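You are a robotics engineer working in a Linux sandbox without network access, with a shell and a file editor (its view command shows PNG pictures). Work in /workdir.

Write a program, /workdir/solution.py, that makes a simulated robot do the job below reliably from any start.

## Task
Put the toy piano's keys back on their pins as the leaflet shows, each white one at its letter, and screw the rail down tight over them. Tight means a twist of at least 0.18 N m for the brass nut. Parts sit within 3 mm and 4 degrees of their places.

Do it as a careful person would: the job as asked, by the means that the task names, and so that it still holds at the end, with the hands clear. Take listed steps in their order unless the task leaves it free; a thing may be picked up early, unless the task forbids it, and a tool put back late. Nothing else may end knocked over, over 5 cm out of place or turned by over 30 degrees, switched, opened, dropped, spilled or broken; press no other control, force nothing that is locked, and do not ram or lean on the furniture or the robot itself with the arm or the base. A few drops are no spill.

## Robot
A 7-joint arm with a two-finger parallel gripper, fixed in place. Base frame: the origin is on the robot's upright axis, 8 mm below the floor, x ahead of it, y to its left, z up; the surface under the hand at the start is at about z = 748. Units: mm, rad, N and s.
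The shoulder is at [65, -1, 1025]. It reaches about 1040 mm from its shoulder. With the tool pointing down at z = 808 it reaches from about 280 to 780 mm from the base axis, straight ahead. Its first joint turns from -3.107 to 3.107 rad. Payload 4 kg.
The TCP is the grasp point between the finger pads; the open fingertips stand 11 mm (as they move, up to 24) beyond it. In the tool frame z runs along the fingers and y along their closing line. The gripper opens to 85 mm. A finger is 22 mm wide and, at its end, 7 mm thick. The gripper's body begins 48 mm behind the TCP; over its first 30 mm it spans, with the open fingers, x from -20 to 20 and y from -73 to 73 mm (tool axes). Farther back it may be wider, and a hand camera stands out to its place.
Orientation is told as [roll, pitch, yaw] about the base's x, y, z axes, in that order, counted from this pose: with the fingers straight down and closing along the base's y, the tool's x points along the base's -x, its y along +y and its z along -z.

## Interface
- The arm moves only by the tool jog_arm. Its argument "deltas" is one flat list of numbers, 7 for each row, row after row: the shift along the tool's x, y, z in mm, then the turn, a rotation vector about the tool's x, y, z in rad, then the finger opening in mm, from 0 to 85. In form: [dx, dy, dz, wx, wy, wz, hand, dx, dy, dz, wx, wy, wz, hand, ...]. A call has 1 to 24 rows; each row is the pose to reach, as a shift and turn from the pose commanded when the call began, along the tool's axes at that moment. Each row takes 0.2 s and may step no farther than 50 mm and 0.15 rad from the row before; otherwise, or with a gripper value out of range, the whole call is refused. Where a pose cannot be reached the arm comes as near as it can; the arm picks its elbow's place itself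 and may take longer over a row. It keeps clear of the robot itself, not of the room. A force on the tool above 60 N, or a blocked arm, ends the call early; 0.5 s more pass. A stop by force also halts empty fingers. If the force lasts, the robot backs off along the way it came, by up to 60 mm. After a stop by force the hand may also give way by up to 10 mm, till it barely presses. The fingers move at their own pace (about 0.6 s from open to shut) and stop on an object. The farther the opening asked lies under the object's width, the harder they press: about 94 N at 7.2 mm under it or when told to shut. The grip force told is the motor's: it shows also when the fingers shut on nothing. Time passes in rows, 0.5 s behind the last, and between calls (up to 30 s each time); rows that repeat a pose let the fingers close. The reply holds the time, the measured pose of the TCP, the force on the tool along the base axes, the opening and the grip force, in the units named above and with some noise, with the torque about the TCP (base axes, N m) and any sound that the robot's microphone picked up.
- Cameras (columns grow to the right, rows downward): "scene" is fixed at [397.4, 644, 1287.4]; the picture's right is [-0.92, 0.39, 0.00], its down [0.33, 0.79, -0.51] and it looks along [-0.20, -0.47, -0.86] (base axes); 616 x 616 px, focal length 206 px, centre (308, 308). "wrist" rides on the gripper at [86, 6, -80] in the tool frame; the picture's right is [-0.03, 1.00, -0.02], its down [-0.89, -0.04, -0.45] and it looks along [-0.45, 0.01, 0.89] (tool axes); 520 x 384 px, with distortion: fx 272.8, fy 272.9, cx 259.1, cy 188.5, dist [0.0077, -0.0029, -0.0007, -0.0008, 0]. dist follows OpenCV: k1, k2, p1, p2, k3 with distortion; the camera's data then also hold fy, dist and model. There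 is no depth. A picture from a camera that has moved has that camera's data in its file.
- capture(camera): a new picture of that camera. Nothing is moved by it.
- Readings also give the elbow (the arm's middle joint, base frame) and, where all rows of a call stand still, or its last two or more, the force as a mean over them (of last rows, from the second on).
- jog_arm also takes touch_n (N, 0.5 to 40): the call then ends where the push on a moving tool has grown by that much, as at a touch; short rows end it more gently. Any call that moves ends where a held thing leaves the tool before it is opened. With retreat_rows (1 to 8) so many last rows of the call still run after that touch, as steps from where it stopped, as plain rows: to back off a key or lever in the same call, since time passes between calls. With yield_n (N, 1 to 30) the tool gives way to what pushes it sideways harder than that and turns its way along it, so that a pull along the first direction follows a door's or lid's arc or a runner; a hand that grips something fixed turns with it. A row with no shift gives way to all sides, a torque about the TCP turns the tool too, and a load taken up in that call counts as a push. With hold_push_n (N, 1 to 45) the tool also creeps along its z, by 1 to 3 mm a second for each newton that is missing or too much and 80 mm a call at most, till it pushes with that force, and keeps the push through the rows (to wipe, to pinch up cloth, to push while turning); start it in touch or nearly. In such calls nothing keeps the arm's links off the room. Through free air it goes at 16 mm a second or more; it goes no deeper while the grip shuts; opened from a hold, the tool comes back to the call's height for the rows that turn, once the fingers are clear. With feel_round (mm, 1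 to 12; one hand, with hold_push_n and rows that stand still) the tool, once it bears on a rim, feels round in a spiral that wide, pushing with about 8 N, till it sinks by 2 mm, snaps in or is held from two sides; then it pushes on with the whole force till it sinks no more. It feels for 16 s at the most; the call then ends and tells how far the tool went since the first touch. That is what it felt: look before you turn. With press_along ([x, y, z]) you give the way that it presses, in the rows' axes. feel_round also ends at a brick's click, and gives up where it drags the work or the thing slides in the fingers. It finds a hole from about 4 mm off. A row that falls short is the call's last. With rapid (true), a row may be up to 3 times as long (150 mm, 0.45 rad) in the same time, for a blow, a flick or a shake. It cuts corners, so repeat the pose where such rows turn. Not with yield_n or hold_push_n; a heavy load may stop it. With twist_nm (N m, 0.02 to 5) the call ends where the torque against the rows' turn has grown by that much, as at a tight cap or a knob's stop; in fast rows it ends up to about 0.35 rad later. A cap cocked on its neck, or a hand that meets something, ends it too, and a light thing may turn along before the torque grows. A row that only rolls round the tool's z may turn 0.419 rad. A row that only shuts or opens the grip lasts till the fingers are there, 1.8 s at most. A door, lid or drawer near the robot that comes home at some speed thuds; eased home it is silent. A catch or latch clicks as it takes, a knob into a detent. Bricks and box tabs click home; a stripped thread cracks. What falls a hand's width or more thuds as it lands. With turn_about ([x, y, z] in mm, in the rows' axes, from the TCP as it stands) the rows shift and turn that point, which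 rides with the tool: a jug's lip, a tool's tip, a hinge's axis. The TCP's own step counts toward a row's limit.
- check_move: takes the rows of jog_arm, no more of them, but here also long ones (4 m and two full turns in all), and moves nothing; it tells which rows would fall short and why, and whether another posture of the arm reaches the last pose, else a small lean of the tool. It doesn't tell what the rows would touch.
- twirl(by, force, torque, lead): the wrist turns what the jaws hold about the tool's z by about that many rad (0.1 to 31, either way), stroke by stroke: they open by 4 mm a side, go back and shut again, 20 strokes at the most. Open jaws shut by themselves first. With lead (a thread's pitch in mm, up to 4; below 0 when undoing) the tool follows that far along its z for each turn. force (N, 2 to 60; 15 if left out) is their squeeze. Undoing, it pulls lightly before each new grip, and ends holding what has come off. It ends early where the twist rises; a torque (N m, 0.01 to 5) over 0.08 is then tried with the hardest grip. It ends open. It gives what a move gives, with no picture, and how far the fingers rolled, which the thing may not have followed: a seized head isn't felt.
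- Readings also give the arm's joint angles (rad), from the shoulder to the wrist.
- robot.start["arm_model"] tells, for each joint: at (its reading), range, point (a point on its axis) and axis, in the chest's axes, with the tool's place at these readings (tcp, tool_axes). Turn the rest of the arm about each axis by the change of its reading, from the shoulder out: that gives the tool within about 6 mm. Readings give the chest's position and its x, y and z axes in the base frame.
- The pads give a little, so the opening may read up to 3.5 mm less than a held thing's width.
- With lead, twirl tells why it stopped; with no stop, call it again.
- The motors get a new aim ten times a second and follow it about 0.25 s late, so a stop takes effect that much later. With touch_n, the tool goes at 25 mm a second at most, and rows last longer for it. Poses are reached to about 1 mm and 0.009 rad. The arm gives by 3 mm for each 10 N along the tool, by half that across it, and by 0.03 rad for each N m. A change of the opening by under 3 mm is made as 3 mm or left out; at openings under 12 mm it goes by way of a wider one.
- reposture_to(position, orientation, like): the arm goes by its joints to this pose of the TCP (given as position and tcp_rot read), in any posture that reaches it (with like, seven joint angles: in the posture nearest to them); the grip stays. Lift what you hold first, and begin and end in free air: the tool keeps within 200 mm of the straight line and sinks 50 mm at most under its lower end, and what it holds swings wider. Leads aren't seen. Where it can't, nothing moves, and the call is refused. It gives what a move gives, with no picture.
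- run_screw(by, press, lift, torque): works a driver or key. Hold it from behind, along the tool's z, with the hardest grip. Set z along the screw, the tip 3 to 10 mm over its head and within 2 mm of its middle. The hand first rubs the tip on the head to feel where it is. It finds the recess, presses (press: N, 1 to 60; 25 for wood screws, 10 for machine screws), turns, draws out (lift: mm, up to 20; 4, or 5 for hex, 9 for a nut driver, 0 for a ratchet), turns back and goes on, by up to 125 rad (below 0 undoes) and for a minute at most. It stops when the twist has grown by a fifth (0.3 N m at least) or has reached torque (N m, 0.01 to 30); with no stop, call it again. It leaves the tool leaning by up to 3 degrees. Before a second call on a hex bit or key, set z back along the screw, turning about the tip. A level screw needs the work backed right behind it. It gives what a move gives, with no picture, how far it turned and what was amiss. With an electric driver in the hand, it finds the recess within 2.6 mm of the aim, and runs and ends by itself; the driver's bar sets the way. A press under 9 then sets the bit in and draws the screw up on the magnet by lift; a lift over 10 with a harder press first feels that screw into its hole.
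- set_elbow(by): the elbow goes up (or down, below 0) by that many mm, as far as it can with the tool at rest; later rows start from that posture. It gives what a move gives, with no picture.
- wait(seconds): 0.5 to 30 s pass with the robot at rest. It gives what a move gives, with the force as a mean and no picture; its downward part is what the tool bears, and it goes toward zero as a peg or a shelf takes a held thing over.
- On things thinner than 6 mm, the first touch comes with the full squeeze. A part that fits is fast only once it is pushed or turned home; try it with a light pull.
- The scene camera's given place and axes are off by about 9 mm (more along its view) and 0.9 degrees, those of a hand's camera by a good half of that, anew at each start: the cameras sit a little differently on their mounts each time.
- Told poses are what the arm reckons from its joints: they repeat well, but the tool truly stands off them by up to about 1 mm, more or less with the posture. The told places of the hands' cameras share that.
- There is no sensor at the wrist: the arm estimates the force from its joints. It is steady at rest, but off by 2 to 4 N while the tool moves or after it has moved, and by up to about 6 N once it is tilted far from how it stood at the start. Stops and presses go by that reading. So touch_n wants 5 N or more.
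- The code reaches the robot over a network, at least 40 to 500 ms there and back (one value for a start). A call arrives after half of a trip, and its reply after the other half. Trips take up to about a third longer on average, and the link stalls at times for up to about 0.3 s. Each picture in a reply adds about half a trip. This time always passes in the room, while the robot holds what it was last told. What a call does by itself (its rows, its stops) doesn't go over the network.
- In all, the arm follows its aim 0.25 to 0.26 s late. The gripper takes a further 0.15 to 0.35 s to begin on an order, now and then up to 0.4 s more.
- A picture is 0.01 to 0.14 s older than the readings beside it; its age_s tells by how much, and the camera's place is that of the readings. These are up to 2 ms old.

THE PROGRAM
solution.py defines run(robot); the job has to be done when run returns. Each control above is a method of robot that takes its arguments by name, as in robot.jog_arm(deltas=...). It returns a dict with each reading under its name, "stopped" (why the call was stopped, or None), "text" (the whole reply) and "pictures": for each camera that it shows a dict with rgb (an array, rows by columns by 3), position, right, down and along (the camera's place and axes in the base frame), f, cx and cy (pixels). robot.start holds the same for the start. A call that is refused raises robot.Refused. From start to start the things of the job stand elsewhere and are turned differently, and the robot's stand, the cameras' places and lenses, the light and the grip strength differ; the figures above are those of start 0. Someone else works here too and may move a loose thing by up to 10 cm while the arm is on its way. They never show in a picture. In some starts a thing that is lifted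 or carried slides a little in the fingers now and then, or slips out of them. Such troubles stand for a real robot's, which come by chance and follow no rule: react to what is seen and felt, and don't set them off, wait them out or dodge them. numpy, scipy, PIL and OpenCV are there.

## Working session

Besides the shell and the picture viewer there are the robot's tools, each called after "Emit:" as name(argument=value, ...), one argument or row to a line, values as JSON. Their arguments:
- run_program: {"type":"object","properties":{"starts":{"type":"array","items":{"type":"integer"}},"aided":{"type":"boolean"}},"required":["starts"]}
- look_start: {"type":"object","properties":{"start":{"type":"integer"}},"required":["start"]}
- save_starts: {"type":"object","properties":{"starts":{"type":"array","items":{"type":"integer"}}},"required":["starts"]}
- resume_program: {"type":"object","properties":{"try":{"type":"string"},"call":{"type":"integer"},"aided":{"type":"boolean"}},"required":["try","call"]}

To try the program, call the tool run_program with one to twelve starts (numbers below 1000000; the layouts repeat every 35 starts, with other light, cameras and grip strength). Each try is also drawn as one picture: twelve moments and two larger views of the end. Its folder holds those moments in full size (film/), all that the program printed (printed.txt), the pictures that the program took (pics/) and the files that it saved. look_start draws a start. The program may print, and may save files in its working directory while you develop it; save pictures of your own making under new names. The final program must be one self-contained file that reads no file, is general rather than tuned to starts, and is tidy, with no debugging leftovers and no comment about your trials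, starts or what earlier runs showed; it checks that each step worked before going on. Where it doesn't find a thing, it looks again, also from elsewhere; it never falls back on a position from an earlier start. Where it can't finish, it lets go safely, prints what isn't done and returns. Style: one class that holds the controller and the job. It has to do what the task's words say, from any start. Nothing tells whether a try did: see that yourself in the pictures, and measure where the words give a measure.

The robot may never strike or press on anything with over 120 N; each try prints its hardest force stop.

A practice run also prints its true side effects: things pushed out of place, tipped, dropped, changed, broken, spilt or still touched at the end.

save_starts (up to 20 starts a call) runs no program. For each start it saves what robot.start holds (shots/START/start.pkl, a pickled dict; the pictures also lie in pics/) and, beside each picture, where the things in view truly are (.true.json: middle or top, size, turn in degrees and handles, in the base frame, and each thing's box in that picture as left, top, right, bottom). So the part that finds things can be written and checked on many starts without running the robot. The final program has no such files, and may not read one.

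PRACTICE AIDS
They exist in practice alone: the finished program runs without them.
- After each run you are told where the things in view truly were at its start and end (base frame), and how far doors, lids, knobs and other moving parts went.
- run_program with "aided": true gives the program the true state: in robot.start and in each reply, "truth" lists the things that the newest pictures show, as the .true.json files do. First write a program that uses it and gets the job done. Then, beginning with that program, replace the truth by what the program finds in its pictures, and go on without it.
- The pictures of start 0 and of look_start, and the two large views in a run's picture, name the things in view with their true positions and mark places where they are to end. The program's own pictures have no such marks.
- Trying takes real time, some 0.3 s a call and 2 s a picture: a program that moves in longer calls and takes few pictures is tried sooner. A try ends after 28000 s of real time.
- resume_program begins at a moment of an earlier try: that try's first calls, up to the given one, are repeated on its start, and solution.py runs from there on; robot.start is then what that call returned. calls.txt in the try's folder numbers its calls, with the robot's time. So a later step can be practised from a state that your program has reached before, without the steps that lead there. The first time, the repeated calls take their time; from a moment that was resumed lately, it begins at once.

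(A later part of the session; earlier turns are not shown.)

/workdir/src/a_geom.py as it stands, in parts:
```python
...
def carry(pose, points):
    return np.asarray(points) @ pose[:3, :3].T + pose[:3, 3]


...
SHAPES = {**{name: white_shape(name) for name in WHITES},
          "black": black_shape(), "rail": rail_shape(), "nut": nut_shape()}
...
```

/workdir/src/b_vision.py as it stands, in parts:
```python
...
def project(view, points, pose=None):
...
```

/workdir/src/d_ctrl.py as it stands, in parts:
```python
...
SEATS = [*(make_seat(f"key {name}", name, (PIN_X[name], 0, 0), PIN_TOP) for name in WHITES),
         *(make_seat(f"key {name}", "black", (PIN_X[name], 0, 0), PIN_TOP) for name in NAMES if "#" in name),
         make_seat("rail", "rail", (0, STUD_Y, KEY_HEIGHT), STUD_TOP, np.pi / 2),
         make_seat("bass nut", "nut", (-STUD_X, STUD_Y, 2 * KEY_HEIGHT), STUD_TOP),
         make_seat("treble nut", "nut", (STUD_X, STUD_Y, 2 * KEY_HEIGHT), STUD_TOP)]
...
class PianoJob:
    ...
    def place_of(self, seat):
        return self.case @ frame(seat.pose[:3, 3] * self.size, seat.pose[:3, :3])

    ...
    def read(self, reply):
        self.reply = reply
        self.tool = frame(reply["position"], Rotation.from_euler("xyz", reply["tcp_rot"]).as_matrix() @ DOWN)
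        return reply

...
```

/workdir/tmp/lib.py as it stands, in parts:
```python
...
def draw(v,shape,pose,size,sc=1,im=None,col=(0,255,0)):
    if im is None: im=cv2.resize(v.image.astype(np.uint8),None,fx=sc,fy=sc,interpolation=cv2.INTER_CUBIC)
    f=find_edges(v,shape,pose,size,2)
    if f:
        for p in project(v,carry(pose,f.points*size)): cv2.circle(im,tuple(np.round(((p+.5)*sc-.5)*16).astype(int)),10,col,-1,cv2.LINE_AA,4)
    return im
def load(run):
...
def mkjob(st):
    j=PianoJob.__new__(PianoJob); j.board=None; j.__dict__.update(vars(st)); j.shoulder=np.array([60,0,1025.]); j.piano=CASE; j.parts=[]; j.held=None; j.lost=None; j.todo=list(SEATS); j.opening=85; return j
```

Emit:
run_program(
  starts=[0],
  aided=true,
)

```text
start 0: the program ran to its end; ended at 1695 s after 869 calls; force stops 0; side effects: none; picture: runs/012_start0/film.png
truly, at the start (base frame, mm): white piano key middle [254.0, 579.0, 766.0], turned 133.0 degrees; black piano key middle [139.0, 487.0, 771.0], turned 156.0 degrees; white piano key middle [508.0, 252.0, 766.0], turned -31.0 degrees; black piano key middle [57.0, 508.0, 771.0], turned -32.0 degrees; white piano key middle [450.0, 320.0, 766.0], turned -52.0 degrees; white piano key middle [120.0, 709.0, 766.0], turned -60.0 degrees; black piano key middle [48.0, 580.0, 771.0], turned -84.0 degrees; white piano key middle [193.0, 616.0, 766.0], turned -35.0 degrees; black piano key middle [339.0, 229.0, 771.0], turned -16.0 degrees; white piano key middle [619.0, 206.0, 757.0], turned -48.0 degrees; black piano key middle [390.0, 164.0, 771.0], turned -5.0 degrees; white piano key middle [489.0, 305.0, 766.0], turned -46.0 degrees; white piano key middle [151.0, 672.0, 766.0], turned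 117.0 degrees; stop rail middle [169.0, 321.0, 766.0], turned -45.0 degrees; brass nut middle [595.0, 268.0, 765.0], turned -36.0 degrees; brass nut middle [546.0, 112.0, 756.0], turned -154.0 degrees
truly, at the end (base frame, mm): white piano key middle [250.0, 480.0, 784.0], turned -49.0 degrees; black piano key middle [334.0, 417.0, 789.0], turned -50.0 degrees; white piano key middle [265.0, 463.0, 784.0], turned -49.0 degrees; black piano key middle [352.0, 398.0, 789.0], turned -48.0 degrees; white piano key middle [280.0, 446.0, 784.0], turned -49.0 degrees; white piano key middle [295.0, 429.0, 784.0], turned -49.0 degrees; black piano key middle [272.0, 488.0, 789.0], turned -49.0 degrees; white piano key middle [491.0, 209.0, 767.0], turned 39.0 degrees; black piano key middle [290.0, 467.0, 789.0], turned -48.0 degrees; white piano key middle [325.0, 394.0, 784.0], turned -49.0 degrees; black piano key middle [317.0, 437.0, 789.0], turned -50.0 degrees; white piano key middle [339.0, 377.0, 784.0], turned -49.0 degrees; white piano key middle [355.0, 360.0, 784.0], turned -49.0 degrees; stop rail middle [348.0, 460.0, 802.0], turned -49.0 degrees; brass nut middle [416.0, 381.0, 818.0], turned 37.0 degrees; brass nut middle [279.0, 538.0, 818.0], turned -69.0 degrees
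.2 -0.1  0.  -0.   0.  -0. ] 0.75
   held [ 0.1  0.2 -0.1  0.3 -0.1 -0. ] 0.89
   down 0.4 7.5 [-0.1  0.   8.   0.3 -0.1  0. ] [0.3, 0.6, -2.7]
   seated [-0.3  0.1 -1.3  1.   0.8  0.1] 0.66
rail pick 0.96 [ -14.2 -203.5  -17.2] [-0.03  0.01] cost 0.1 free 10.6 [ 0.   19.45 32.93] t 1160.3
   held [-0.1 -0.9  1.5 -2.8 -0.   0.1] 0.83
   case [ 0.2 -0.7 -0.   0.   0.   0. ] 0.76
   held [-0.1  0.9 -0.6 -0.2 -0.   0. ] 0.75
   case [-0.1  0.3 -0.1  0.   0.  -0.1] 0.73
   held [-0.3  0.3 -3.3  2.5 -0.  -0.4] 0.8
   down 3.2 0.5 [ 0.1  0.4  0.3  1.5  0.  -0.1] [-0.2, 2.0, 2.7]
   seated [ 0.1 -0.1 -0.9 -0.4  0.3  0. ] 0.8
nut pick 0.89 [393.2 -61.6 -27.4] [ 0.01 -0.  ] cost 0.1 free 5.8 [ 0.    0.   28.19] t 1186.2
   held [-0.6  0.3 -0.6 -0.3 -0.8  0. ] 0.83
   case [-0.2 -0.2 -0.1 -0.   0.  -0. ] 0.72
   held [ 0.4  0.   0.3 -0.  -0.4  0. ] 0.83
   case [-0.1 -0.3 -0.1 -0.  -0.   0. ] 0.72
   held [-0.5  0.1 -0.7  0.1 -1.4  0. ] 0.88
   down 0.6 6.5 [-0.7 -0.   6.5  0.  -1.6  0.2] [1.6, 3.0, -0.1]
   seated [0.1 0.1 7.  0.8 0.1 0. ] 0.91
   seated [ 0.  -0.   6.9  0.4  0.3  0. ] 0.91
   twirl None 15.359 [ 0.7 -0.1 32.3]
   twirl None 12.566 [ 0.3 -0.6 29.8]
   twirl None 12.566 [ 0.5 -0.1 28. ]
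   twirl the twist at the wrist rose to the torque asked for 2.077 [ 0.4  0.  28.9]
   seated [-0.2  0.1  3.1  1.7 -0.3 -0. ] 0.81
   seated [-0.2 -0.   2.7  0.8 -0.2 -0. ] 0.79
   twirl the twist at the wrist rose to the torque asked for 0.175 [ 0.9  0.6 30.4]
   seated [ 0.2  0.1  2.2  1.   0.5 -0. ] 0.76
   seated [ 0.1  0.   1.6  0.6  0.3 -0. ] 0.75
   twirl the twist at the wrist rose to the torque asked for 0.0 [ 0.7  0.1 29.9]
   seated [ 0.1  0.   1.   0.4  0.1 -0. ] 0.81
nut pick 0.88 [310.3  80.  -18.5] [0.01 0.  ] cost 0.0 free 5.8 [ 0.    0.   28.19] t 1460.1
   held [-1.  -0.1 -0.   0.1 -0.5 -0. ] 0.79
   case [ 0.2  1.  -0.1 -0.   0.   0.2] 0.72
   held [ 0.2  0.1  0.1  0.2 -0.2 -0. ] 0.8
   case [-0.1 -0.4 -0.  -0.   0.   0. ] 0.71
   held [-0.3 -0.1 -0.4  0.5 -0.9 -0. ] 0.81
   down 0.9 6.5 [-1.1 -0.3  5.9  0.7 -0.9 -0. ] [2.0, -0.2, -2.5]
   seated [-0.1 -0.   6.1 -0.2  0.4 -0. ] 0.8
   seated [-0.  -0.1  6.  -0.2  0.2  0. ] 0.83
   twirl None 15.882 [ 0.6  0.4 31.9]
   twirl None 12.566 [ 0.9  0.9 30.5]
   twirl None 12.566 [ 0.4  1.6 28.7]
   twirl the twist at the wrist rose to the torque asked for 1.344 [ 1.3 -3.5 28.6]
   seated [-0.1  0.   0.2  0.2 -0.   0. ] 0.53
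Stopped: it isn't in its place. Not done: treble nut.
real 3110 cpu 327 pics 278
```

```bash
cd /workdir && head -c 14000 runs/012_start0/printed.txt
```

```text
calib 6 0.95 0.973 [328.97 445.92 775.51] [-2.65 -3.24  1.46] [3.38 1.09 2.94]
board [ -0.  -50.  -18.7   0.    0.    0. ] [349.62 171.62   0.  ] [('A', 0.97), ('B', 0.99), ('C', 0.97), ('D', 0.99), ('E', 0.98), ('F', 0.9), ('G', 0.84), ('black', 0.83), ('black', 0.84), ('black', 0.86), ('black', 0.89), ('black', 0.92), ('high C', 0.95), ('nut', 0.83), ('nut', 0.85), ('rail', 0.98)]
C pick 0.97 [-144.8   -1.5  -17.5] [0.03 0.01] cost 2.3 free 2.1 [ -0.   -35.99  35.38] t 48.4
key C: the fingers didn't get round it
C pick 0.96 [-149.5  -30.8  -17.5] [0.01 0.01] cost 0.5 free 3.2 [ -0.   -28.21  35.38] t 58.0
   held [-0.1  0.4  0.2 -0.7 -0.7 -0.2] 0.97
   case [-0.1 -0.6  0.1 -0.  -0.   0. ] 0.87
   held [-0.  -0.1 -0.1 -0.1  0.1  0. ] 0.98
   case [ 0.4  0.4  0.   0.   0.  -0.1] 0.96
   held [-0.2  0.3  0.7  0.3  0.8 -0.1] 0.86
   down 1.0 8.5 [-0.6 -0.7  8.5 -0.1  0.9 -0. ] [0.2, 3.4, -1.4]
   seated [-0.9  0.2  0.9  0.6 -0.1  0.4] 0.93
D pick 0.98 [253.   36.8 -18.2] [-0.  0.] cost 0.1 free 12.1 [ -0.   -35.99  35.38] t 81.8
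   held [-0.2 -0.1  0.5 -0.2 -0.3 -0.1] 0.91
   case [-0.6 -0.2  0.2 -0.  -0.   0.1] 0.85
   held [-0.2 -0.  -0.1 -0.   0.7  0. ] 0.93
   case [-0.1  0.2  0.1 -0.  -0.  -0. ] 0.88
   held [ 0.1  0.   0.2  0.1 -0.3 -0. ] 0.9
   down 0.5 0.5 [ 0.1  0.1  0.9  0.1 -0.1  0. ] [2.1, 3.0, 0.0]
   seated [ 0.3  0.1 -0.4  0.  -0.2 -0.1] 0.92
E pick 0.99 [181.   40.1 -18.1] [-0.    0.01] cost 0.6 free 7.6 [ -0.   -21.4   35.38] t 102.2
   held [-0.3  0.1  0.2 -0.5 -0.2 -0. ] 0.93
   case [-0.1 -0.2  0.2 -0.  -0.  -0.1] 0.92
   held [-0.1 -0.1 -0.2 -0.   0.1  0. ] 0.93
   case [ 0.1  0.3  0.1  0.  -0.  -0. ] 0.89
   held [ 0.1 -0.2 -0.2 -0.1 -0.4 -0.1] 0.9
   down 0.7 0.5 [ 0.4 -0.7 -0.2 -0.2 -0.2 -0.2] [0.1, 0.0, -0.8]
   seated [ 0.3 -0.   0.2  0.2  0.2 -0.2] 0.92
F pick 0.97 [-332.8   55.3  -18.1] [0.01 0.01] cost 0.4 free 11.0 [  0.79 -36.53  35.17] t 125.2
   held [ 0.   0.1  0.8 -0.6 -0.9 -0.3] 0.94
   case [ 0.3  0.1  0.1  0.   0.  -0. ] 0.87
   held [-0.  -0.1 -0.1 -0.1  0.   0. ] 0.97
   case [-0.3  0.3  0.1  0.   0.  -0. ] 0.87
   held [0.  0.1 0.3 0.2 0.  0. ] 0.87
   down 0.5 8.5 [ 0.2 -0.5  9.1  0.1  0.   0.2] [0.6, 2.6, -0.9]
   seated [-0.  -0.2 -0.1  0.1  0.4  0.1] 0.92
G pick 0.96 [-226.7   45.7  -17.7] [0.03 0.01] cost 0.0 free 11.8 [  0.   -35.99  35.39] t 144.5
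   held [-0.7  0.7 -0.9 -0.8  1.3 -0.1] 0.93
   case [ 0.1 -0.1  0.1  0.  -0.   0. ] 0.86
   held [-0.1  0.   0.1  0.1  0.4 -0. ] 0.94
   case [-0.3 -0.   0.2 -0.   0.   0. ] 0.85
   held [ 0.   0.   0.2  0.1  0.  -0. ] 0.9
   down 0.3 0.5 [-0.3 -0.4  0.1 -0.1  0.1  0. ] [2.9, 1.9, -1.6]
   seated [-0.1  0.   0.1  0.2  0.1  0.1] 0.91
A pick 0.96 [374.6  91.  -26.7] [0.01 0.01] cost 0.0 free 4.0 [ -0.   -35.99  35.39] t 164.5
   held [-0.3 -0.4  0.1 -0.4  0.2 -0.2] 0.89
   case [ 0.1 -0.  -0.1  0.  -0.  -0. ] 0.83
   held [-0.   0.1  0.1  0.1  0.1 -0. ] 0.92
   case [ 0.2  0.1  0.  -0.  -0.   0. ] 0.8
   held [ 0.   0.1  0.4  0.2  0.  -0. ] 0.87
   down 0.6 0.5 [-0.5 -0.2  0.7  0.2  0.1  0.2] [1.7, -0.4, -1.4]
   seated [-0.5  0.2 -0.3  0.1 -0.5  0.3] 0.93
B pick 0.98 [214.9  60.  -18.2] [-0.01  0.  ] cost 0.0 free 11.9 [  0.   -35.99  35.39] t 184.5
   held [-0.1  0.8  0.5 -0.4 -0.5 -0.1] 0.95
   case [-0.4  0.2 -0.2  0.  -0.  -0. ] 0.82
   held [-0.1  0.1  0.1  0.2  0.2  0. ] 0.96
   case [-0.1 -0.1 -0.1  0.  -0.   0.1] 0.82
   held [ 0.1 -0.  -0.  -0.  -0.2 -0. ] 0.86
   down 0.6 0.5 [-0.2 -1.   0.4 -0.2  0.1  0.2] [4.5, 1.7, -0.1]
   seated [-0.1  0.   1.2  0.7 -0.6  0.1] 0.91
high C pick 0.94 [-295.1  -15.5  -17.4] [-0.    0.01] cost 0.2 free 13.1 [  0.   -35.99  35.18] t 207.1
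   held [-0.1  0.3 -0.2 -0.8 -0.2 -0.3] 0.92
   case [ 0.1  0.1 -0.1 -0.  -0.   0. ] 0.79
   held [-0.1 -0.  -0.   0.1  0.6 -0. ] 0.97
   case [-0.2  0.1 -0.1  0.  -0.   0. ] 0.78
   held [-0.   0.   0.   0.   0.2  0. ] 0.86
   down 0.3 7.5 [ 0.1  0.2  7.1 -0.   0.1 -0.2] [1.8, 1.5, -1.6]
   seated [ 0.3  0.1 -0.5 -0.   0.6 -0.2] 0.87
black pick 0.85 [-279.1 -109.   -17.4] [0.03 0.02] cost 0.2 free 11.7 [ -0.   -28.21  35.39] t 235.0
   held [-0.3 -0.5 -0.7 -2.   0.3 -0.1] 0.82
   case [ 0.3 -0.7 -0.1 -0.   0.  -0.1] 0.78
   held [ 0.1  0.1 -0.1  0.4 -0.  -0.1] 0.87
   case [-0.  -0.2 -0.2  0.   0.  -0.1] 0.78
   held [-0.3  0.7  0.2  1.6  0.9 -0.2] 0.82
   down 0.6 7.5 [-0.1  0.1  7.3  1.6  1.2 -0. ] [3.0, 2.4, -0.5]
   seated [-0.2 -0.2  7.1 -1.5  0.8 -0.4] 0.62
   press -0.4002118579900298 [2.4, 0.3, -1.9]
   press -0.700211857990098 [1.5, 1.2, 6.4]
   seated [-0.1 -1.2  5.7 -3.3  0.8 -0.6] 0.71
key C#: it doesn't go all the way down
examine black [316.19 443.83 802.13] 0.89 (np.float64(0.64), array([358.53, 435.07, 801.7 ]), array([-0.99,  0.02, -0.17]))
examine black [260.72 498.2  812.23] 0.82 (np.float64(0.61), array([299.43, 476.02, 794.03]), array([ 0.17,  0.  , -0.99]))
examine black [288.72 472.83 815.31] 0.82 (np.float64(0.64), array([301.53, 473.95, 803.08]), array([-0.46, -0.01,  0.89]))
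examine black [283.4  483.14 807.13] 0.78 (np.float64(0.62), array([271.28, 489.88, 789.39]), array([-0.06,  0.01,  1.  ]))
examine black [290.49 473.45 813.54] 0.9 (np.float64(0.61), array([327.7 , 448.71, 795.07]), array([ 0.13,  0.01, -0.99]))
examine black [314.63 443.36 806.96] 0.84 (np.float64(0.62), array([320.85, 450.82, 805.08]), array([-0.95, -0.18, -0.24]))
examine black [283.18 482.37 806.85] 0.82 (np.float64(0.6), array([300.95, 485.64, 803.37]), array([0.48, 0.  , 0.88]))
examine black [291.97 473.41 799.72] 0.77 (np.float64(0.59), array([342.48, 452.03, 818.1 ]), array([-0.98, -0.01, -0.2 ]))
black pick 0.89 [-152.5 -124.8  -18.5] [ 0.03 -0.  ] cost 0.3 free 11.3 [  0.   -28.21  35.39] t 378.6
   held [-0.5  1.   0.1  0.4  0.4  0.3] 0.9
   case [-0.1  0.1 -0.1  0.   0.   0.1] 0.79
   held [-0.   0.2  0.2  0.2  0.  -0.1] 0.89
   case [-0.  -0.1 -0.  -0.   0.  -0. ] 0.81
   held [ 0.1  0.2  0.4  0.4 -0.1 -0.2] 0.85
   down 19.6 7.5 [-0.   0.7 27.6  0.5  0.  -0.3] [3.6, 1.5, -1.9]
   held [ 0.  -0.4 -0.6  0.  -0.1  0. ] 0.85
   case [ 0.1  0.1 -0.  -0.   0.   0. ] 0.82
   held [ 0.3  0.3  0.4  0.2 -0.6 -0. ] 0.86
   case [ 0.  -0.1 -0.2 -0.   0.  -0. ] 0.79
   held [ 0.3  0.9  1.1  1.1 -0.5 -0. ] 0.87
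   down 19.7 7.5 [-0.1  1.1 28.5  1.3 -0.4  0.1] [-0.8, 0.3, -1.7]
   held [-0.1 -0.8 -0.9 -0.4  0.1  0. ] 0.89
   case [-0.1  0.3 -0.2  0.   0.   0. ] 0.79
   held [-0.1 -0.   0.1 -0.3  0.2 -0. ] 0.89
   case [ 0.2 -0.3  0.1 -0.  -0.  -0.1] 0.81
   held [-0.2 -0.1 -0.   0.2  0.5 -0.1] 0.88
   down 19.6 7.5 [ 0.6  0.1 27.3  0.4  0.7 -0.1] [1.2, 2.0, 0.8]
   held [ 0.1 -0.1 -0.2  0.  -0.2  0. ] 0.9
   case [-0.3  0.2 -0.2 -0.   0.   0.1] 0.81
   held [ 0.3  0.2  0.3  0.1 -0.5 -0. ] 0.89
   case [ 0.5 -0.1 -0.2 -0.   0.  -0. ] 0.8
   held [-0.1  0.1  0.1  0.2  0.2 -0.1] 0.83
   down 18.6 8.5 [-1.4  0.  27.3  0.6  0.1 -0.1] [3.0, -0.3, -0.8]
   held [-0.  -0.3 -0.1 -0.9 -0.   0.1] 0.95
   case [-0.4 -0.  -0.2 -0.   0.   0. ] 0.8
   held [ 0.4  0.6  0.6  1.  -0.8  0. ] 0.88
   case [ 0.2  0.  -0.2 -0.   0.  -0. ] 0.81
   held [ 0.2  1.5  1.6  1.6 -0.1 -0.3] 0.92
   down 18.9 8.5 [-0.4  2.9 29.8  2.2  0.  -0.3] [1.7, 1.3, -0.3]
   held [ 0.3 -0.1 -0.  -0.1 -0.6  0.1] 0.86
   case [ 0.   0.1 -0.1 -0.   0.   0. ] 0.85
   held [-0.8 -2.  -2.  -2.6  1.4  0.3] 0.91
   case [ 0.  -0.3 -0.1 -0.   0.  -0. ] 0.82
   held [ 0.3  0.4  0.5  0.5 -0.6 -0.1] 0.89
   case [-0.1  0.2 -0.2 -0.   0.  -0. ] 0.8
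   held [ 0.1  0.4  0.2  0.7 -0.3  0.1] 0.88
   down 19.2 8.5 [ 0.4 -0.2 28.1  0.8 -0.5 -0.1] [2.5, -0.5, -1.3]
key C#: it doesn't go on
lay aside 1.4 [-193.1  -27.6  -18.7   -0.    -0.    45.1]
examine black [314.61 443.88 799.16] 0.85 (np.float64(0.62), array([334.09, 449.43, 802.51]), array([-0.45,  0.  ,  0.89]))
examine black [271.37 487.27 785.93] 0.77 (np.float64(0.59), array([271.12, 491.74, 801.06]), array([ 0.03, -0.12,  0.99]))
examine black [295.21 481.44 803.91] 0.73 (np.float64(0.69), array([339.15, 475.27, 786.22]), array([ 0.15, -0.15, -0.98]))
key C#: it is no longer where it was
examine black [321.42 447.22 811.27] 0.91 (np.float64(0.65), array([358.84, 434.93, 801.89]), array([-0.98,  0.02, -0.18]))
examine black [299.27 476.06 805.09] 0.87 (np.float64(0.65), array([329.85, 451.1 , 793.54]), array([ 0.2 ,  0.  , -0.98]))
examine black [343.67 433.45 807.06] 0.86 (np.float64(0.72), array([325.16, 483.08, 804.9 ]), array([-0.99, -0.04,  0.16]))
key C#: it is no longer where it was
examine black [133.35 269.74 768.14] 0.94 None
examine black [297.18 471.3  811.33] 0.87 (np.float64(0.67), array([330.84, 472.67, 788.88]), array([0.99, 0.  , 0.13]))
examine black [321.73 447.9  806.45] 0.82 (np.float64(0.65), array([358.86, 434.88, 801.7 ]), array([-0.98,  0.01, -0.22]))
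examine black [343.23 434.25 808.35] 0.79 (np.float64(0.67), array([324.63, 483.52, 804.38]), array([-0.99, -0.04,  0.16]))
examine black [272.42 489.92 785.1 ] 0.89 (np.float64(0.57), array([270.2 , 491.19, 789.01]), array([-0.01, -0.07, -1.  ]))
examine black [299.94 476.31 812.13] 0.86 (np.float64(0.65), array([344.32, 468.07, 781.16]), array([ 0.15,  0.05, -0.99]))
examine black [318.75 443.86 799.37] 0.84 (np.float64(0.61), array([361.29, 435.22, 806.12]), array([-0.99,  0.01, -0.17]))
examine black [366.37 418.4  801.04] 0.82 (np.float64(0.62), array([382.91, 423.82, 802.66]), array([-0.44, -0.01,  0.9 ]))
black pick 0.9 [-193.8  -27.3  -17.3] [0.01 0.02] cost 0.0 free 12.1 [  0.   -28.21  35.39] t 651.1
   held [-0.2 -0.5 -1.4 -0.4 -0.2 -0.1] 0.89
   case [-0.1  0.  -0.1 -0.   0.   0. ] 0.81
   held [ 0.3  0.4  0.5  0.3 -0.6 -0. ] 0.9
   case [ 0.1 -0.  -0.1 -0.   0.  -0. ] 0.82
   held [ 0.4  1.   1.4  1.2 -1.   0.1] 0.9
   down 20.4 6.5 [-0.   1.7 28.8  1.5 -0.9  0. ] [2.2, 2.6, -0.1]
   held [-0.4 -1.2 -1.3 -1.1  0.7  0.1] 0.87
   case [-0.   0.2 -0.1 -0.   0.  -0. ] 0.8
   held [ 0.3  0.7  0.8  0.6 -0.5  0. ] 0.89
   case [ 0.2 -0.2 -0.2 -0.   0.  -0. ] 0.81
   held [ 0.2  0.8  1.2  1.3 -0.3 -0.2] 0.91
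   down 20.3 7.5 [-0.1  1.4 29.1  1.5 -0.2 -0.1] [-0.3, 0.2, -1.1]
   held [-0.1 -0.4 -0.4 -0.4  0.3 -0.1] 0.89
   case [ 0.1  0.3 -0.1 -0.   0.   0. ] 0.8
   held [ 0.1  0.2  0.2  0.1 -0.1 -0.1] 0.9
   case [-0.2 -0.5 -0.2 -0.   0.  -0.1] 0.81
   held [-0.1 -0.   0.   0.3  0.   0.1] 0.88
   down 19.6 8.5 [ 0.4 -0.1 28.6  0.5  0.2  0.4] [0.5, 0.6, -3.5]
   held [ 0.2  0.5  0.6  0.4 -0.2 -0.1] 0.87
   case [ 0.   0.1 -0.2 -0.   0.   0. ] 0.8
   held [-0.2 -0.3 -0.3 -0.2  0.3 -0.1] 0.87
   case [ 0.1 -0.1 -0.1 -0.   0.  -0. ] 0.81
   held [ 0.2  0.6  0.9  0.9 -0.2 -0.2] 0.87
   down 19.6 8.5 [-0.6  0.6 29.5  1.1 -0.  -0.3] [1.5, 2.8, 0.6]
   held [ 0.1  0.   0.   0.1 -0.2  0.2] 0.93
   case [-0.2  0.1 -0.1 -0.   0.   0.1] 0.81
   held [-0.5 -2.1 -1.8 -3.   0.7  0.3] 0.89
   case [ 0.1  0.2 -0.2 -0.   0.  -0. ] 0.81
   held [ 1.   1.2  1.   2.  -2.2  0.1] 0.84
   case [ 0.1 -0.1 -0.2  0.   0.  -0. ] 0.81
   held [-0.9 -1.1 -1.2 -1.1  1.9 -0. ] 0.91
   case [-0.   0.1 -0.2 -0.   0.  -0. ] 0.8
   held [ 0.4  0.4  0.8  0.  -0.6  0. ] 0.9
   down 19.8 7.5 [ 0.3  1.1 28.  -0.  -0.7 -0. ] [1.6, 1.3, -1.7]
   held [-0.2  1.   0.7  1.6  0.8 -0.6] 0.86
   case [ 0.1  0.  -0.2 -0.   0.   0. ] 0.8
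   held [ 0.2  0.4  0.5  0.5 -0.4  0.2] 0.9
   case [-0.1  0.  -0.  -0.   0.   0. ] 0.82
   held [ 0.3  0.1  0.3  0.6 -0.9  0.1] 0.84
   down 18.9 9.5 [ 0.2 -1.  29.   0.9 -0.7  0.3] [1.5, 1.0, -0.8]
key C#: it doesn't go on
lay aside 1.5 [-193.   -27.7  -18.7    0.     0.    45.1]
examine black [271.17 488.08 787.14] 0.85 (np.float64(0.6), array([271.74, 490.59, 789.57]), array([-0.03,  0.  ,  1.  ]))
examine black [319.96 462.3  801.65] 0.72 (np.float64(0.79), array([269.45, 490.75, 798.17]), array([-0.03,  0.07, -1.  ]))
black pick 0.67 [-72.   -0.7  37.3] [-0.02  0.08] cost 0.0 free 10.6 [  0.   -28.21 -17.88] t 748.9
key C#: the fingers didn't close on it
black pick 0.9 [-194.3  -28.4  -17.5] [0.01 0.02] cost 0.0 free 12.1 [  0.   -28.21  35.39] t 760.4
   held [-0.  -1.  -1.1 -0.6 -0.4 -0.3] 0.92
   case [ 0.2 -0.2  0.  -0.   0.   0. ] 0.8
   held [ 0.1  0.2  0.3  0.2 -0.3 -0.1] 0.91
   case [ 0. -0. -0. -0.  0. -0.] 0.81
   held [ 0.2  0.7  0.9  0.8 -0.5  0. ] 0.9
   down 19.4 7.5 [-0.2  1.3 28.   0.9 -0.4  0.1] [0.8, 0.6, -2.8]
   held [ 0.2  0.2  0.3  0.1 -0.6  0.1] 0.91
   case [-0.1  0.4 -0.1 -0.   0.   0. ] 0.81
   held [ 0.   0.1  0.1  0.1 -0.1  0. ] 0.9
   case [ 0.1 -0.3 -0.1 -0.   0.  -0. ] 0.82
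   held [ 0.1  0.6  0.9  1.  -0.1 -0.1] 0.9
   down 19.4 8.5 [-0.1  1.  29.   1.   0.   0.2] [2.2, -0.6, -1.4]
   held [-0.4 -1.3 -1.5 -1.   0.5  0.1] 0.88
   case [-0.1  0.  -0.2 -0.   0.  -0. ] 0.81
   held [ 0.3  0.4  0.6 -0.  -0.5  0. ] 0.91
   case [ 0.4 -0.1 -0.1 -0.   0.  -0. ] 0.8
   held [-0.2 -0.4 -0.4  0.2  0.3  0. ] 0.92
   down 18.9 8.5 [ 0.6  0.2 27.4  0.5  0.3 -0. ] [0.7, 0.5, -1.8]
   held [ 0.   0.1  0.2 -0.2 -0.   0. ] 0.92
   case [-0.4 -0.   0.  -0.  -0.   0. ] 0.79
   held [-0.1 -0.3  0.1 -1.1  0.1 -0. ] 0.81
   case [ 0.5  0.1 -0.  -0.   0.  -0. ] 0.81
   held [-0.   0.1 -0.1  0.3 -0.1 -0. ] 0.83
   down 19.5 8.5 [-1.4 -0.  27.9  0.1  0.1 -0. ] [3.7, -1.7, -1.1]
   held [ 0.2  0.1  0.2 -0.1 -0.2  0. ] 0.96
   case [-0.3 -0.1 -0.1 -0.   0.   0. ] 0.79
   held [ 0.1  0.1 -0.   0.2 -0.2  0. ] 0.92
   case [-0.   0.1 -0.1 -0.   0.  -0. ] 0.81
   held [-0.1  0.9  0.7  1.5  0.4 -0.3] 0.85
   down 19.5 8.5 [-0.4  2.2 28.8  1.5  0.5 -0.3] [0.7, 2.4, -0.2]
   held [ 0.1  0.5  0.5  0.5  0.2 -0.2] 0.87
   case [-0.1  0.1 -0.2 -0.   0.  -0. ] 0.8
   held [ 0.2  0.5  0.6  0.4 -0.8  0.1] 0.85
   case [ 0.1 -0.2 -0.1 -0.   0.   0. ] 0.81
   held [-0.4 -1.4 -0.9 -0.1  0.6  0.2] 0.86
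   down 18.6 9.5 [-1.3 -1.6 27.7  0.1  0.6  0.1] [1.6, 2.3, -0.7]
key C#: it doesn't go on
lay aside 1.5 [-193.2  -27.6  -18.7   -0.    -0.    45.2]
examine black [284.48 475.98 810.2 ] 0.8 (np.float64(0.6), array([271.56, 491.16, 791.47]), array([-0.11, -0.02, -0.99]))
examine black [341.97 409.57 795.2 ] 0.7 (np.float64(0.52), array([372.11, 420.18, 805.26]), array([0.03, 0.03, 1.  ]))
examine black [314.72 437.29 8
```

View /workdir/runs/012_start0/film.png

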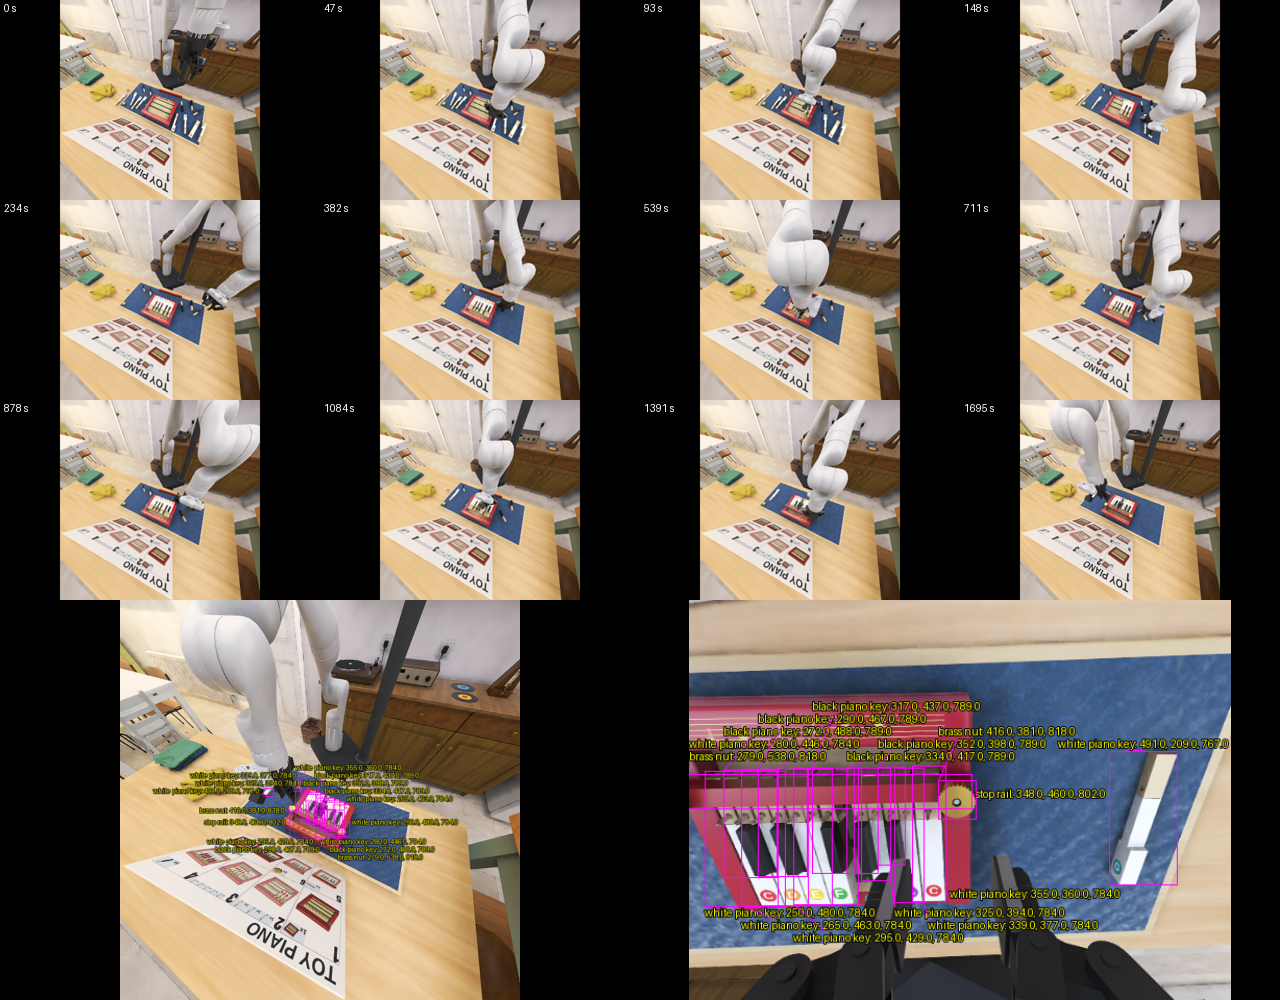

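```bash
cd /workdir && tail -c +14000 runs/012_start0/printed.txt | grep -v '^   held\|^   case\|^examine' | cut -c1-150 | head -60; grep -n "PIC" runs/012_start0/replies.txt | grep height_over | head -40 | awk '{printf "%s:%s ", $1,$3}'; sed -n 36,46p runs/012_start0/replies.txt | cut -c1-420
```

```text
806.23] 0.66 (np.float64(0.65), array([329.6 , 445.52, 803.75]), array([-0.47,  0.  ,  0.89]))
black pick 0.74 [ 9.8  0.1 16.8] [-0.06  0.02] cost 3.0 free 2.4 [ -0.   -28.21 -17.88] t 904.2
key C#: it has to be taken another way
lay aside 3.1 [284.   -2.6   0.4  -0.2 122.7   0.1]
black pick 0.91 [ 161.4 -125.9  -17.9] [0.01 0.01] cost 0.1 free 11.9 [  0.   -28.21  35.39] t 964.9
   down 19.3 7.5 [-0.2  1.  27.5  0.9 -0.1  0.2] [2.6, 1.7, 0.2]
   down 19.2 8.5 [-0.3  1.  29.1  1.1  0.9 -0.5] [1.2, -0.9, -1.5]
   down 19.1 8.5 [ 0.4 -0.5 27.5 -0.3 -0.   0. ] [0.7, 2.1, -2.1]
   down 18.4 9.5 [-1.1 -0.9 27.5 -0.3  0.8  0.2] [1.0, 1.8, -0.8]
   down 19.2 8.5 [-0.7  2.1 28.9  1.4  0.3 -0. ] [2.2, 0.3, -0.5]
   down 18.6 9.5 [-0.5  0.1 28.6  0.4  0.5 -0.2] [2.4, 3.1, -0.7]
key C#: it doesn't go on
lay aside 1.6 [-193.   -87.7  -18.7   -0.    -0.    45.1]
black pick 0.76 [-69.    0.9  -0.6] [0.09 0.01] cost 25.6 free -0.0 [ -0.   -28.21  44.14] t 1057.5
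   down 0.3 0.5 [-0.1 -0.5  0.3 -0.3  0.6 -0. ] [2.1, 1.6, -1.8]
   seated [ 0.1  0.  -0.6  0.6  0.1 -0.5] 0.67
black pick 0.88 [-193.6  -87.6  -18.5] [-0.02  0.  ] cost 0.0 free 11.5 [  0.   -28.21  35.39] t 1074.6
   down 0.4 7.5 [-0.2  0.3  8.   0.3  0.1  0.1] [0.9, 1.6, -1.2]
   seated [-0.5 -0.2 -0.3 -0.2  0.7  0.4] 0.8
black pick 0.86 [ 241.1 -133.2  -17.4] [0.01 0.02] cost 0.1 free 12.0 [ -0.   -28.21  35.39] t 1096.6
   down 0.4 6.5 [-0.4 -0.5  5.9 -0.3  0.9 -0. ] [1.3, 1.2, -0.7]
   seated [-0.3  0.  -0.5 -0.2  0.4 -0.3] 0.7
black pick 0.82 [-193.6  -26.   -17.2] [0.03 0.02] cost 0.0 free 11.7 [  0.   -28.21  35.39] t 1116.2
   down 0.5 8.5 [ 0.2  0.2  9.2  0.8  0.8 -0.2] [2.3, 2.0, -0.2]
   seated [-0.3 -0.1 -0.4  0.5  1.   0.1] 0.74
black pick 0.88 [-232.2 -148.2  -17.5] [0.   0.02] cost 0.1 free 12.1 [  0.   -28.21  35.39] t 1137.0
   down 0.4 7.5 [-0.1  0.   8.   0.3 -0.1  0. ] [0.3, 0.6, -2.7]
   seated [-0.3  0.1 -1.3  1.   0.8  0.1] 0.66
rail pick 0.96 [ -14.2 -203.5  -17.2] [-0.03  0.01] cost 0.1 free 10.6 [ 0.   19.45 32.93] t 1160.3
   down 3.2 0.5 [ 0.1  0.4  0.3  1.5  0.  -0.1] [-0.2, 2.0, 2.7]
   seated [ 0.1 -0.1 -0.9 -0.4  0.3  0. ] 0.8
nut pick 0.89 [393.2 -61.6 -27.4] [ 0.01 -0.  ] cost 0.1 free 5.8 [ 0.    0.   28.19] t 1186.2
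   down 0.6 6.5 [-0.7 -0.   6.5  0.  -1.6  0.2] [1.6, 3.0, -0.1]
   seated [0.1 0.1 7.  0.8 0.1 0. ] 0.91
   seated [ 0.  -0.   6.9  0.4  0.3  0. ] 0.91
   twirl None 15.359 [ 0.7 -0.1 32.3]
   twirl None 12.566 [ 0.3 -0.6 29.8]
   twirl None 12.566 [ 0.5 -0.1 28. ]
   twirl the twist at the wrist rose to the torque asked for 2.077 [ 0.4  0.  28.9]
   seated [-0.2  0.1  3.1  1.7 -0.3 -0. ] 0.81
   seated [-0.2 -0.   2.7  0.8 -0.2 -0. ] 0.79
   twirl the twist at the wrist rose to the torque asked for 0.175 [ 0.9  0.6 30.4]
   seated [ 0.2  0.1  2.2  1.   0.5 -0. ] 0.76
   seated [ 0.1  0.   1.6  0.6  0.3 -0. ] 0.75
   twirl the twist at the wrist rose to the torque asked for 0.0 [ 0.7  0.1 29.9]
   seated [ 0.1  0.   1.   0.4  0.1 -0. ] 0.81
nut pick 0.88 [310.3  80.  -18.5] [0.01 0.  ] cost 0.0 free 5.8 [ 0.    0.   28.19] t 1460.1
   down 0.9 6.5 [-1.1 -0.3  5.9  0.7 -0.9 -0. ] [2.0, -0.2, -2.5]
   seated [-0.1 -0.   6.1 -0.2  0.4 -0. ] 0.8
   seated [-0.  -0.1  6.  -0.2  0.2  0. ] 0.83
   twirl None 15.882 [ 0.6  0.4 31.9]
   twirl None 12.566 [ 0.9  0.9 30.5]
   twirl None 12.566 [ 0.4  1.6 28.7]
   twirl the twist at the wrist rose to the torque asked for 1.344 [ 1.3 -3.5 28.6]
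   seated [-0.1  0.   0.2  0.2 -0.   0. ] 0.53
Stopped: it isn't in its place. Not done: treble nut.
real 3110 cpu 327 pics 278
53:53:20 71:71:25 92:92:30 110:110:35 127:127:40 144:144:45 161:161:50 182:182:55 200:200:60 211:211:61 703:703:232 723:723:237 740:740:242 759:759:248 778:778:254 797:797:259 815:815:264 816:816:265 825:825:266 826:826:267 832:832:268 833:833:269 839:839:270 858:858:275 859:859:276 868:868:277 36 jog_arm close_in/look_from/travel/move/follow {'deltas': (2, [36.37, 8.91, 0.26, 0.03, 0.0, 0.01, 38.55])} -> stopped=None clock=58.0 position=[227.9, 556.7, 873.6] tcp_rot=[0.007, 0.018, 0.75] force=[1.9, 2.4, -2.5] wrist_torque=[-0.22, 0.25, -0.05] opening=38.4 grasp_force=0.0 joint angles=[1.206, 0.805, -0.124, 1.215, 0.082, 1.138, 2.564] elbow=[173.1, 281.2, 1316.9] joints allow a turn about the tool's z of=[6
37 PIC 16 pick/close_in/look_from/snap/picture
38 jog_arm run/install/pick/move/follow {'deltas': (4, [0.01, -0.67, 54.41, -0.0, -0.01, 0.0, 28.55])} -> stopped=None clock=60.0 position=[227.9, 556.3, 818.4] tcp_rot=[0.002, 0.009, 0.749] force=[1.5, 2.6, -2.0] wrist_torque=[-0.23, 0.17, -0.03] opening=28.4 grasp_force=0.2 joint angles=[1.218, 0.866, -0.103, 1.281, 0.084, 1.004, 2.56] elbow=[175.0, 298.9, 1298.2] joints allow a turn about the tool's z of=[6.283, -
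39 jog_arm install/pick/feel/move/follow {'deltas': (6, [0.32, 0.02, 25.64, -0.0, 0.0, -0.0, 28.55]), 'touch_n': 10.0} -> stopped=None clock=61.8 position=[227.3, 555.0, 792.6] tcp_rot=[0.002, 0.01, 0.749] force=[0.9, 1.0, -1.7] wrist_torque=[-0.04, 0.15, -0.01] opening=28.4 grasp_force=0.3 joint angles=[1.218, 0.901, -0.105, 1.304, 0.093, 0.948, 2.553] elbow=[179.1, 307.0, 1286.9] joints allow a turn about the tool'
40 jog_arm install/pick/grip/move/follow {'deltas': (2, [0.0, 0.0, 0.0, 0.0, 0.0, 0.0, 6.05])} -> stopped=None clock=63.4 position=[227.4, 555.9, 793.0] tcp_rot=[0.002, 0.01, 0.749] force=[2.1, 1.9, -2.7] mean force=[1.8, 1.9, -2.29] wrist_torque=[-0.12, 0.28, -0.04] opening=12.5 grasp_force=62.8 joint angles=[1.216, 0.902, -0.106, 1.3, 0.093, 0.951, 2.553] elbow=[179.0, 307.2, 1286.1] joints allow a turn about the t
41 jog_arm run/install/pick/move/follow {'deltas': (2, [0.36, 0.11, -35.0, 0.0, 0.0, 0.0, 6.05])} -> stopped=None clock=64.4 position=[227.5, 555.3, 828.1] tcp_rot=[0.002, 0.01, 0.749] force=[1.5, 2.0, -3.6] wrist_torque=[-0.22, 0.23, -0.15] opening=12.5 grasp_force=62.3 joint angles=[1.223, 0.852, -0.094, 1.276, 0.075, 1.025, 2.566] elbow=[173.0, 295.8, 1302.2] joints allow a turn about the tool's z of=[6.283, -1.04
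42 jog_arm insert/line_up/travel/move/follow {'deltas': (1, [0.44, 0.11, -43.32, 0.0, 0.0, 0.0, 6.05])} -> stopped=None clock=65.2 position=[227.7, 556.0, 872.1] tcp_rot=[0.002, 0.01, 0.749] force=[0.0, 1.9, -3.1] wrist_torque=[-0.22, 0.03, -0.18] opening=12.5 grasp_force=62.4 joint angles=[1.216, 0.801, -0.11, 1.227, 0.08, 1.126, 2.562] elbow=[170.0, 280.9, 1318.0] joints allow a turn about the tool's z of=[6.283, -
43 jog_arm insert/line_up/travel/move/follow {'deltas': (24, [25.68, -60.59, 1.22, -0.01, -0.0, 2.97, 6.05])} -> stopped=None clock=70.6 position=[250.0, 493.7, 869.7] tcp_rot=[-0.005, -0.002, -2.218] force=[0.2, 1.1, -4.1] wrist_torque=[-0.17, 0.16, -0.1] opening=12.5 grasp_force=62.2 joint angles=[1.564, 0.744, 0.639, 1.482, -0.483, 1.075, 0.105] elbow=[68.8, 287.8, 1332.0] joints allow a turn about the tool's z of
44 jog_arm insert/line_up/travel/move/follow {'deltas': (3, [-2.22, 3.47, -0.4, -0.0, 0.0, 0.19, 6.05])} -> stopped=None clock=71.8 position=[251.1, 490.0, 870.4] tcp_rot=[0.001, 0.004, -2.409] force=[-0.7, 3.0, -2.1] wrist_torque=[-0.43, -0.01, -0.11] opening=12.5 grasp_force=61.9 joint angles=[1.602, 0.752, 0.705, 1.499, -0.524, 1.082, -0.049] elbow=[57.8, 290.9, 1329.0] joints allow a turn about the tool's z of=[3
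45 jog_arm insert/line_up/travel/move/follow {'deltas': (2, [0.07, 0.13, 12.94, 0.0, -0.0, -0.0, 6.05])} -> stopped=None clock=72.8 position=[251.2, 489.7, 857.8] tcp_rot=[0.0, 0.004, -2.409] force=[-0.8, 2.7, -0.4] wrist_torque=[-0.38, -0.08, 0.05] opening=12.5 grasp_force=62.1 joint angles=[1.595, 0.766, 0.693, 1.515, -0.534, 1.051, -0.04] elbow=[59.9, 295.1, 1325.1] joints allow a turn about the tool's z of=[3.491
46 PIC 17 insert/line_up/check_hold/snap/picture
```

```bash
cd /workdir && sed -n 30,35p runs/012_start0/replies.txt | cut -c1-330; cat tmp/mont.py | head -20; cat > tmp/t5.py <<'EOF'
exec(open('tmp/lib.py').read())
V,st=load('012_start0')
def crop(v,pt,half,sc,im):
    p=((project(v,pt)+.5)*sc).astype(int); im=cv2.copyMakeBorder(im,600,600,600,600,0)
    return im[p[1]-half[1]+600:p[1]+half[1]+600,p[0]-half[0]+600:p[0]+half[0]+600]
ims=[]
for i,s in ((60,8),(61,8),(242,10),(269,14),(277,15)):
    v=V[i]; j=mkjob(SimpleNamespace(**v.l['state'])); seat=SEATS[s]; pl=j.place_of(seat)
    im=draw(v,SHAPES[seat.kind],pl,j.size,3)
    ims.append(crop(v,carry(pl,SHAPES[seat.kind].middle*j.size),(130,330),3,im))
cv2.imwrite('tmp/a.png',np.hstack(ims)[...,::-1])
EOF
python3 tmp/t5.py
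```

```text
30 jog_arm run/install/pick/move/follow {'deltas': (4, [-0.48, -1.54, 53.83, -0.03, 0.0, -0.0, 22.55])} -> stopped=None clock=50.6 position=[258.9, 576.2, 818.9] tcp_rot=[0.025, 0.01, 0.756] force=[-0.5, 0.8, -1.3] wrist_torque=[-0.1, -0.05, -0.07] opening=22.4 grasp_force=0.1 joint angles=[1.182, 0.922, -0.089, 1.157, 0.049, 1.
31 jog_arm install/pick/feel/move/follow {'deltas': (6, [-0.04, 0.13, 25.95, -0.0, -0.0, 0.0, 22.55]), 'touch_n': 10.0} -> stopped=stopped in row 6: the force on the tool changed by as much as was asked; the commanded pose now lies on the row's line, as far along as the tool got clock=52.4 position=[258.1, 577.1, 804.6] tcp_rot=
32 jog_arm install/pick/feel/move/follow {'deltas': (3, [0.12, -0.57, 11.57, -0.0, 0.0, -0.0, 22.55]), 'touch_n': 10.0} -> stopped=stopped in row 3: the force on the tool changed by as much as was asked; the commanded pose now lies on the row's line, as far along as the tool got clock=53.8 position=[258.4, 577.2, 804.7] tcp_rot=
33 jog_arm run/install/pick/move/follow {'deltas': (2, [0.0, -0.0, -50.0, 0.0, 0.0, 0.0, 22.55])} -> stopped=None clock=54.8 position=[259.4, 575.2, 855.1] tcp_rot=[0.035, 0.01, 0.752] force=[1.2, 0.2, -2.2] wrist_torque=[-0.03, 0.25, -0.13] opening=22.4 grasp_force=0.0 joint angles=[1.161, 0.874, -0.12, 1.133, 0.063, 1.131, 2.6
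34 jog_arm close_in/look_from/travel/move/follow {'deltas': (2, [-0.25, -0.05, -18.11, 0.0, 0.0, -0.0, 32.55])} -> stopped=None clock=55.8 position=[260.8, 575.2, 872.9] tcp_rot=[0.032, 0.018, 0.761] force=[1.8, 1.1, -1.8] wrist_torque=[-0.08, 0.24, -0.1] opening=32.3 grasp_force=0.4 joint angles=[1.155, 0.864, -0.127, 1.094, 0.
35 PIC 15 pick/close_in/look_from/snap/picture
import pickle, sys, numpy as np, cv2
def mont(ims, cols, scale=1, out='tmp/a.png', interp=cv2.INTER_CUBIC):
    ims=[cv2.resize(np.ascontiguousarray(m),None,fx=scale,fy=scale,interpolation=interp if scale>=1 else cv2.INTER_AREA) for m in ims]
    h=max(m.shape[0] for m in ims); w=max(m.shape[1] for m in ims)
    rows=-(-len(ims)//cols)
    W=np.zeros((rows*h,cols*w,3),np.uint8)
    for i,m in enumerate(ims):
        if m.ndim==2: m=np.dstack([m]*3)
        W[h*(i//cols):h*(i//cols)+m.shape[0],w*(i%cols):w*(i%cols)+m.shape[1]]=m
    cv2.imwrite(out,W[...,::-1])
if __name__=='__main__':
    L=pickle.load(open(sys.argv[1]+'/log.pkl','rb'))
    idx=[int(x) for x in sys.argv[2].split(',')]
    mont([L[i]['pic']['rgb'] for i in idx],int(sys.argv[3]),float(sys.argv[4]),sys.argv[5] if len(sys.argv)>5 else 'tmp/a.png')
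```

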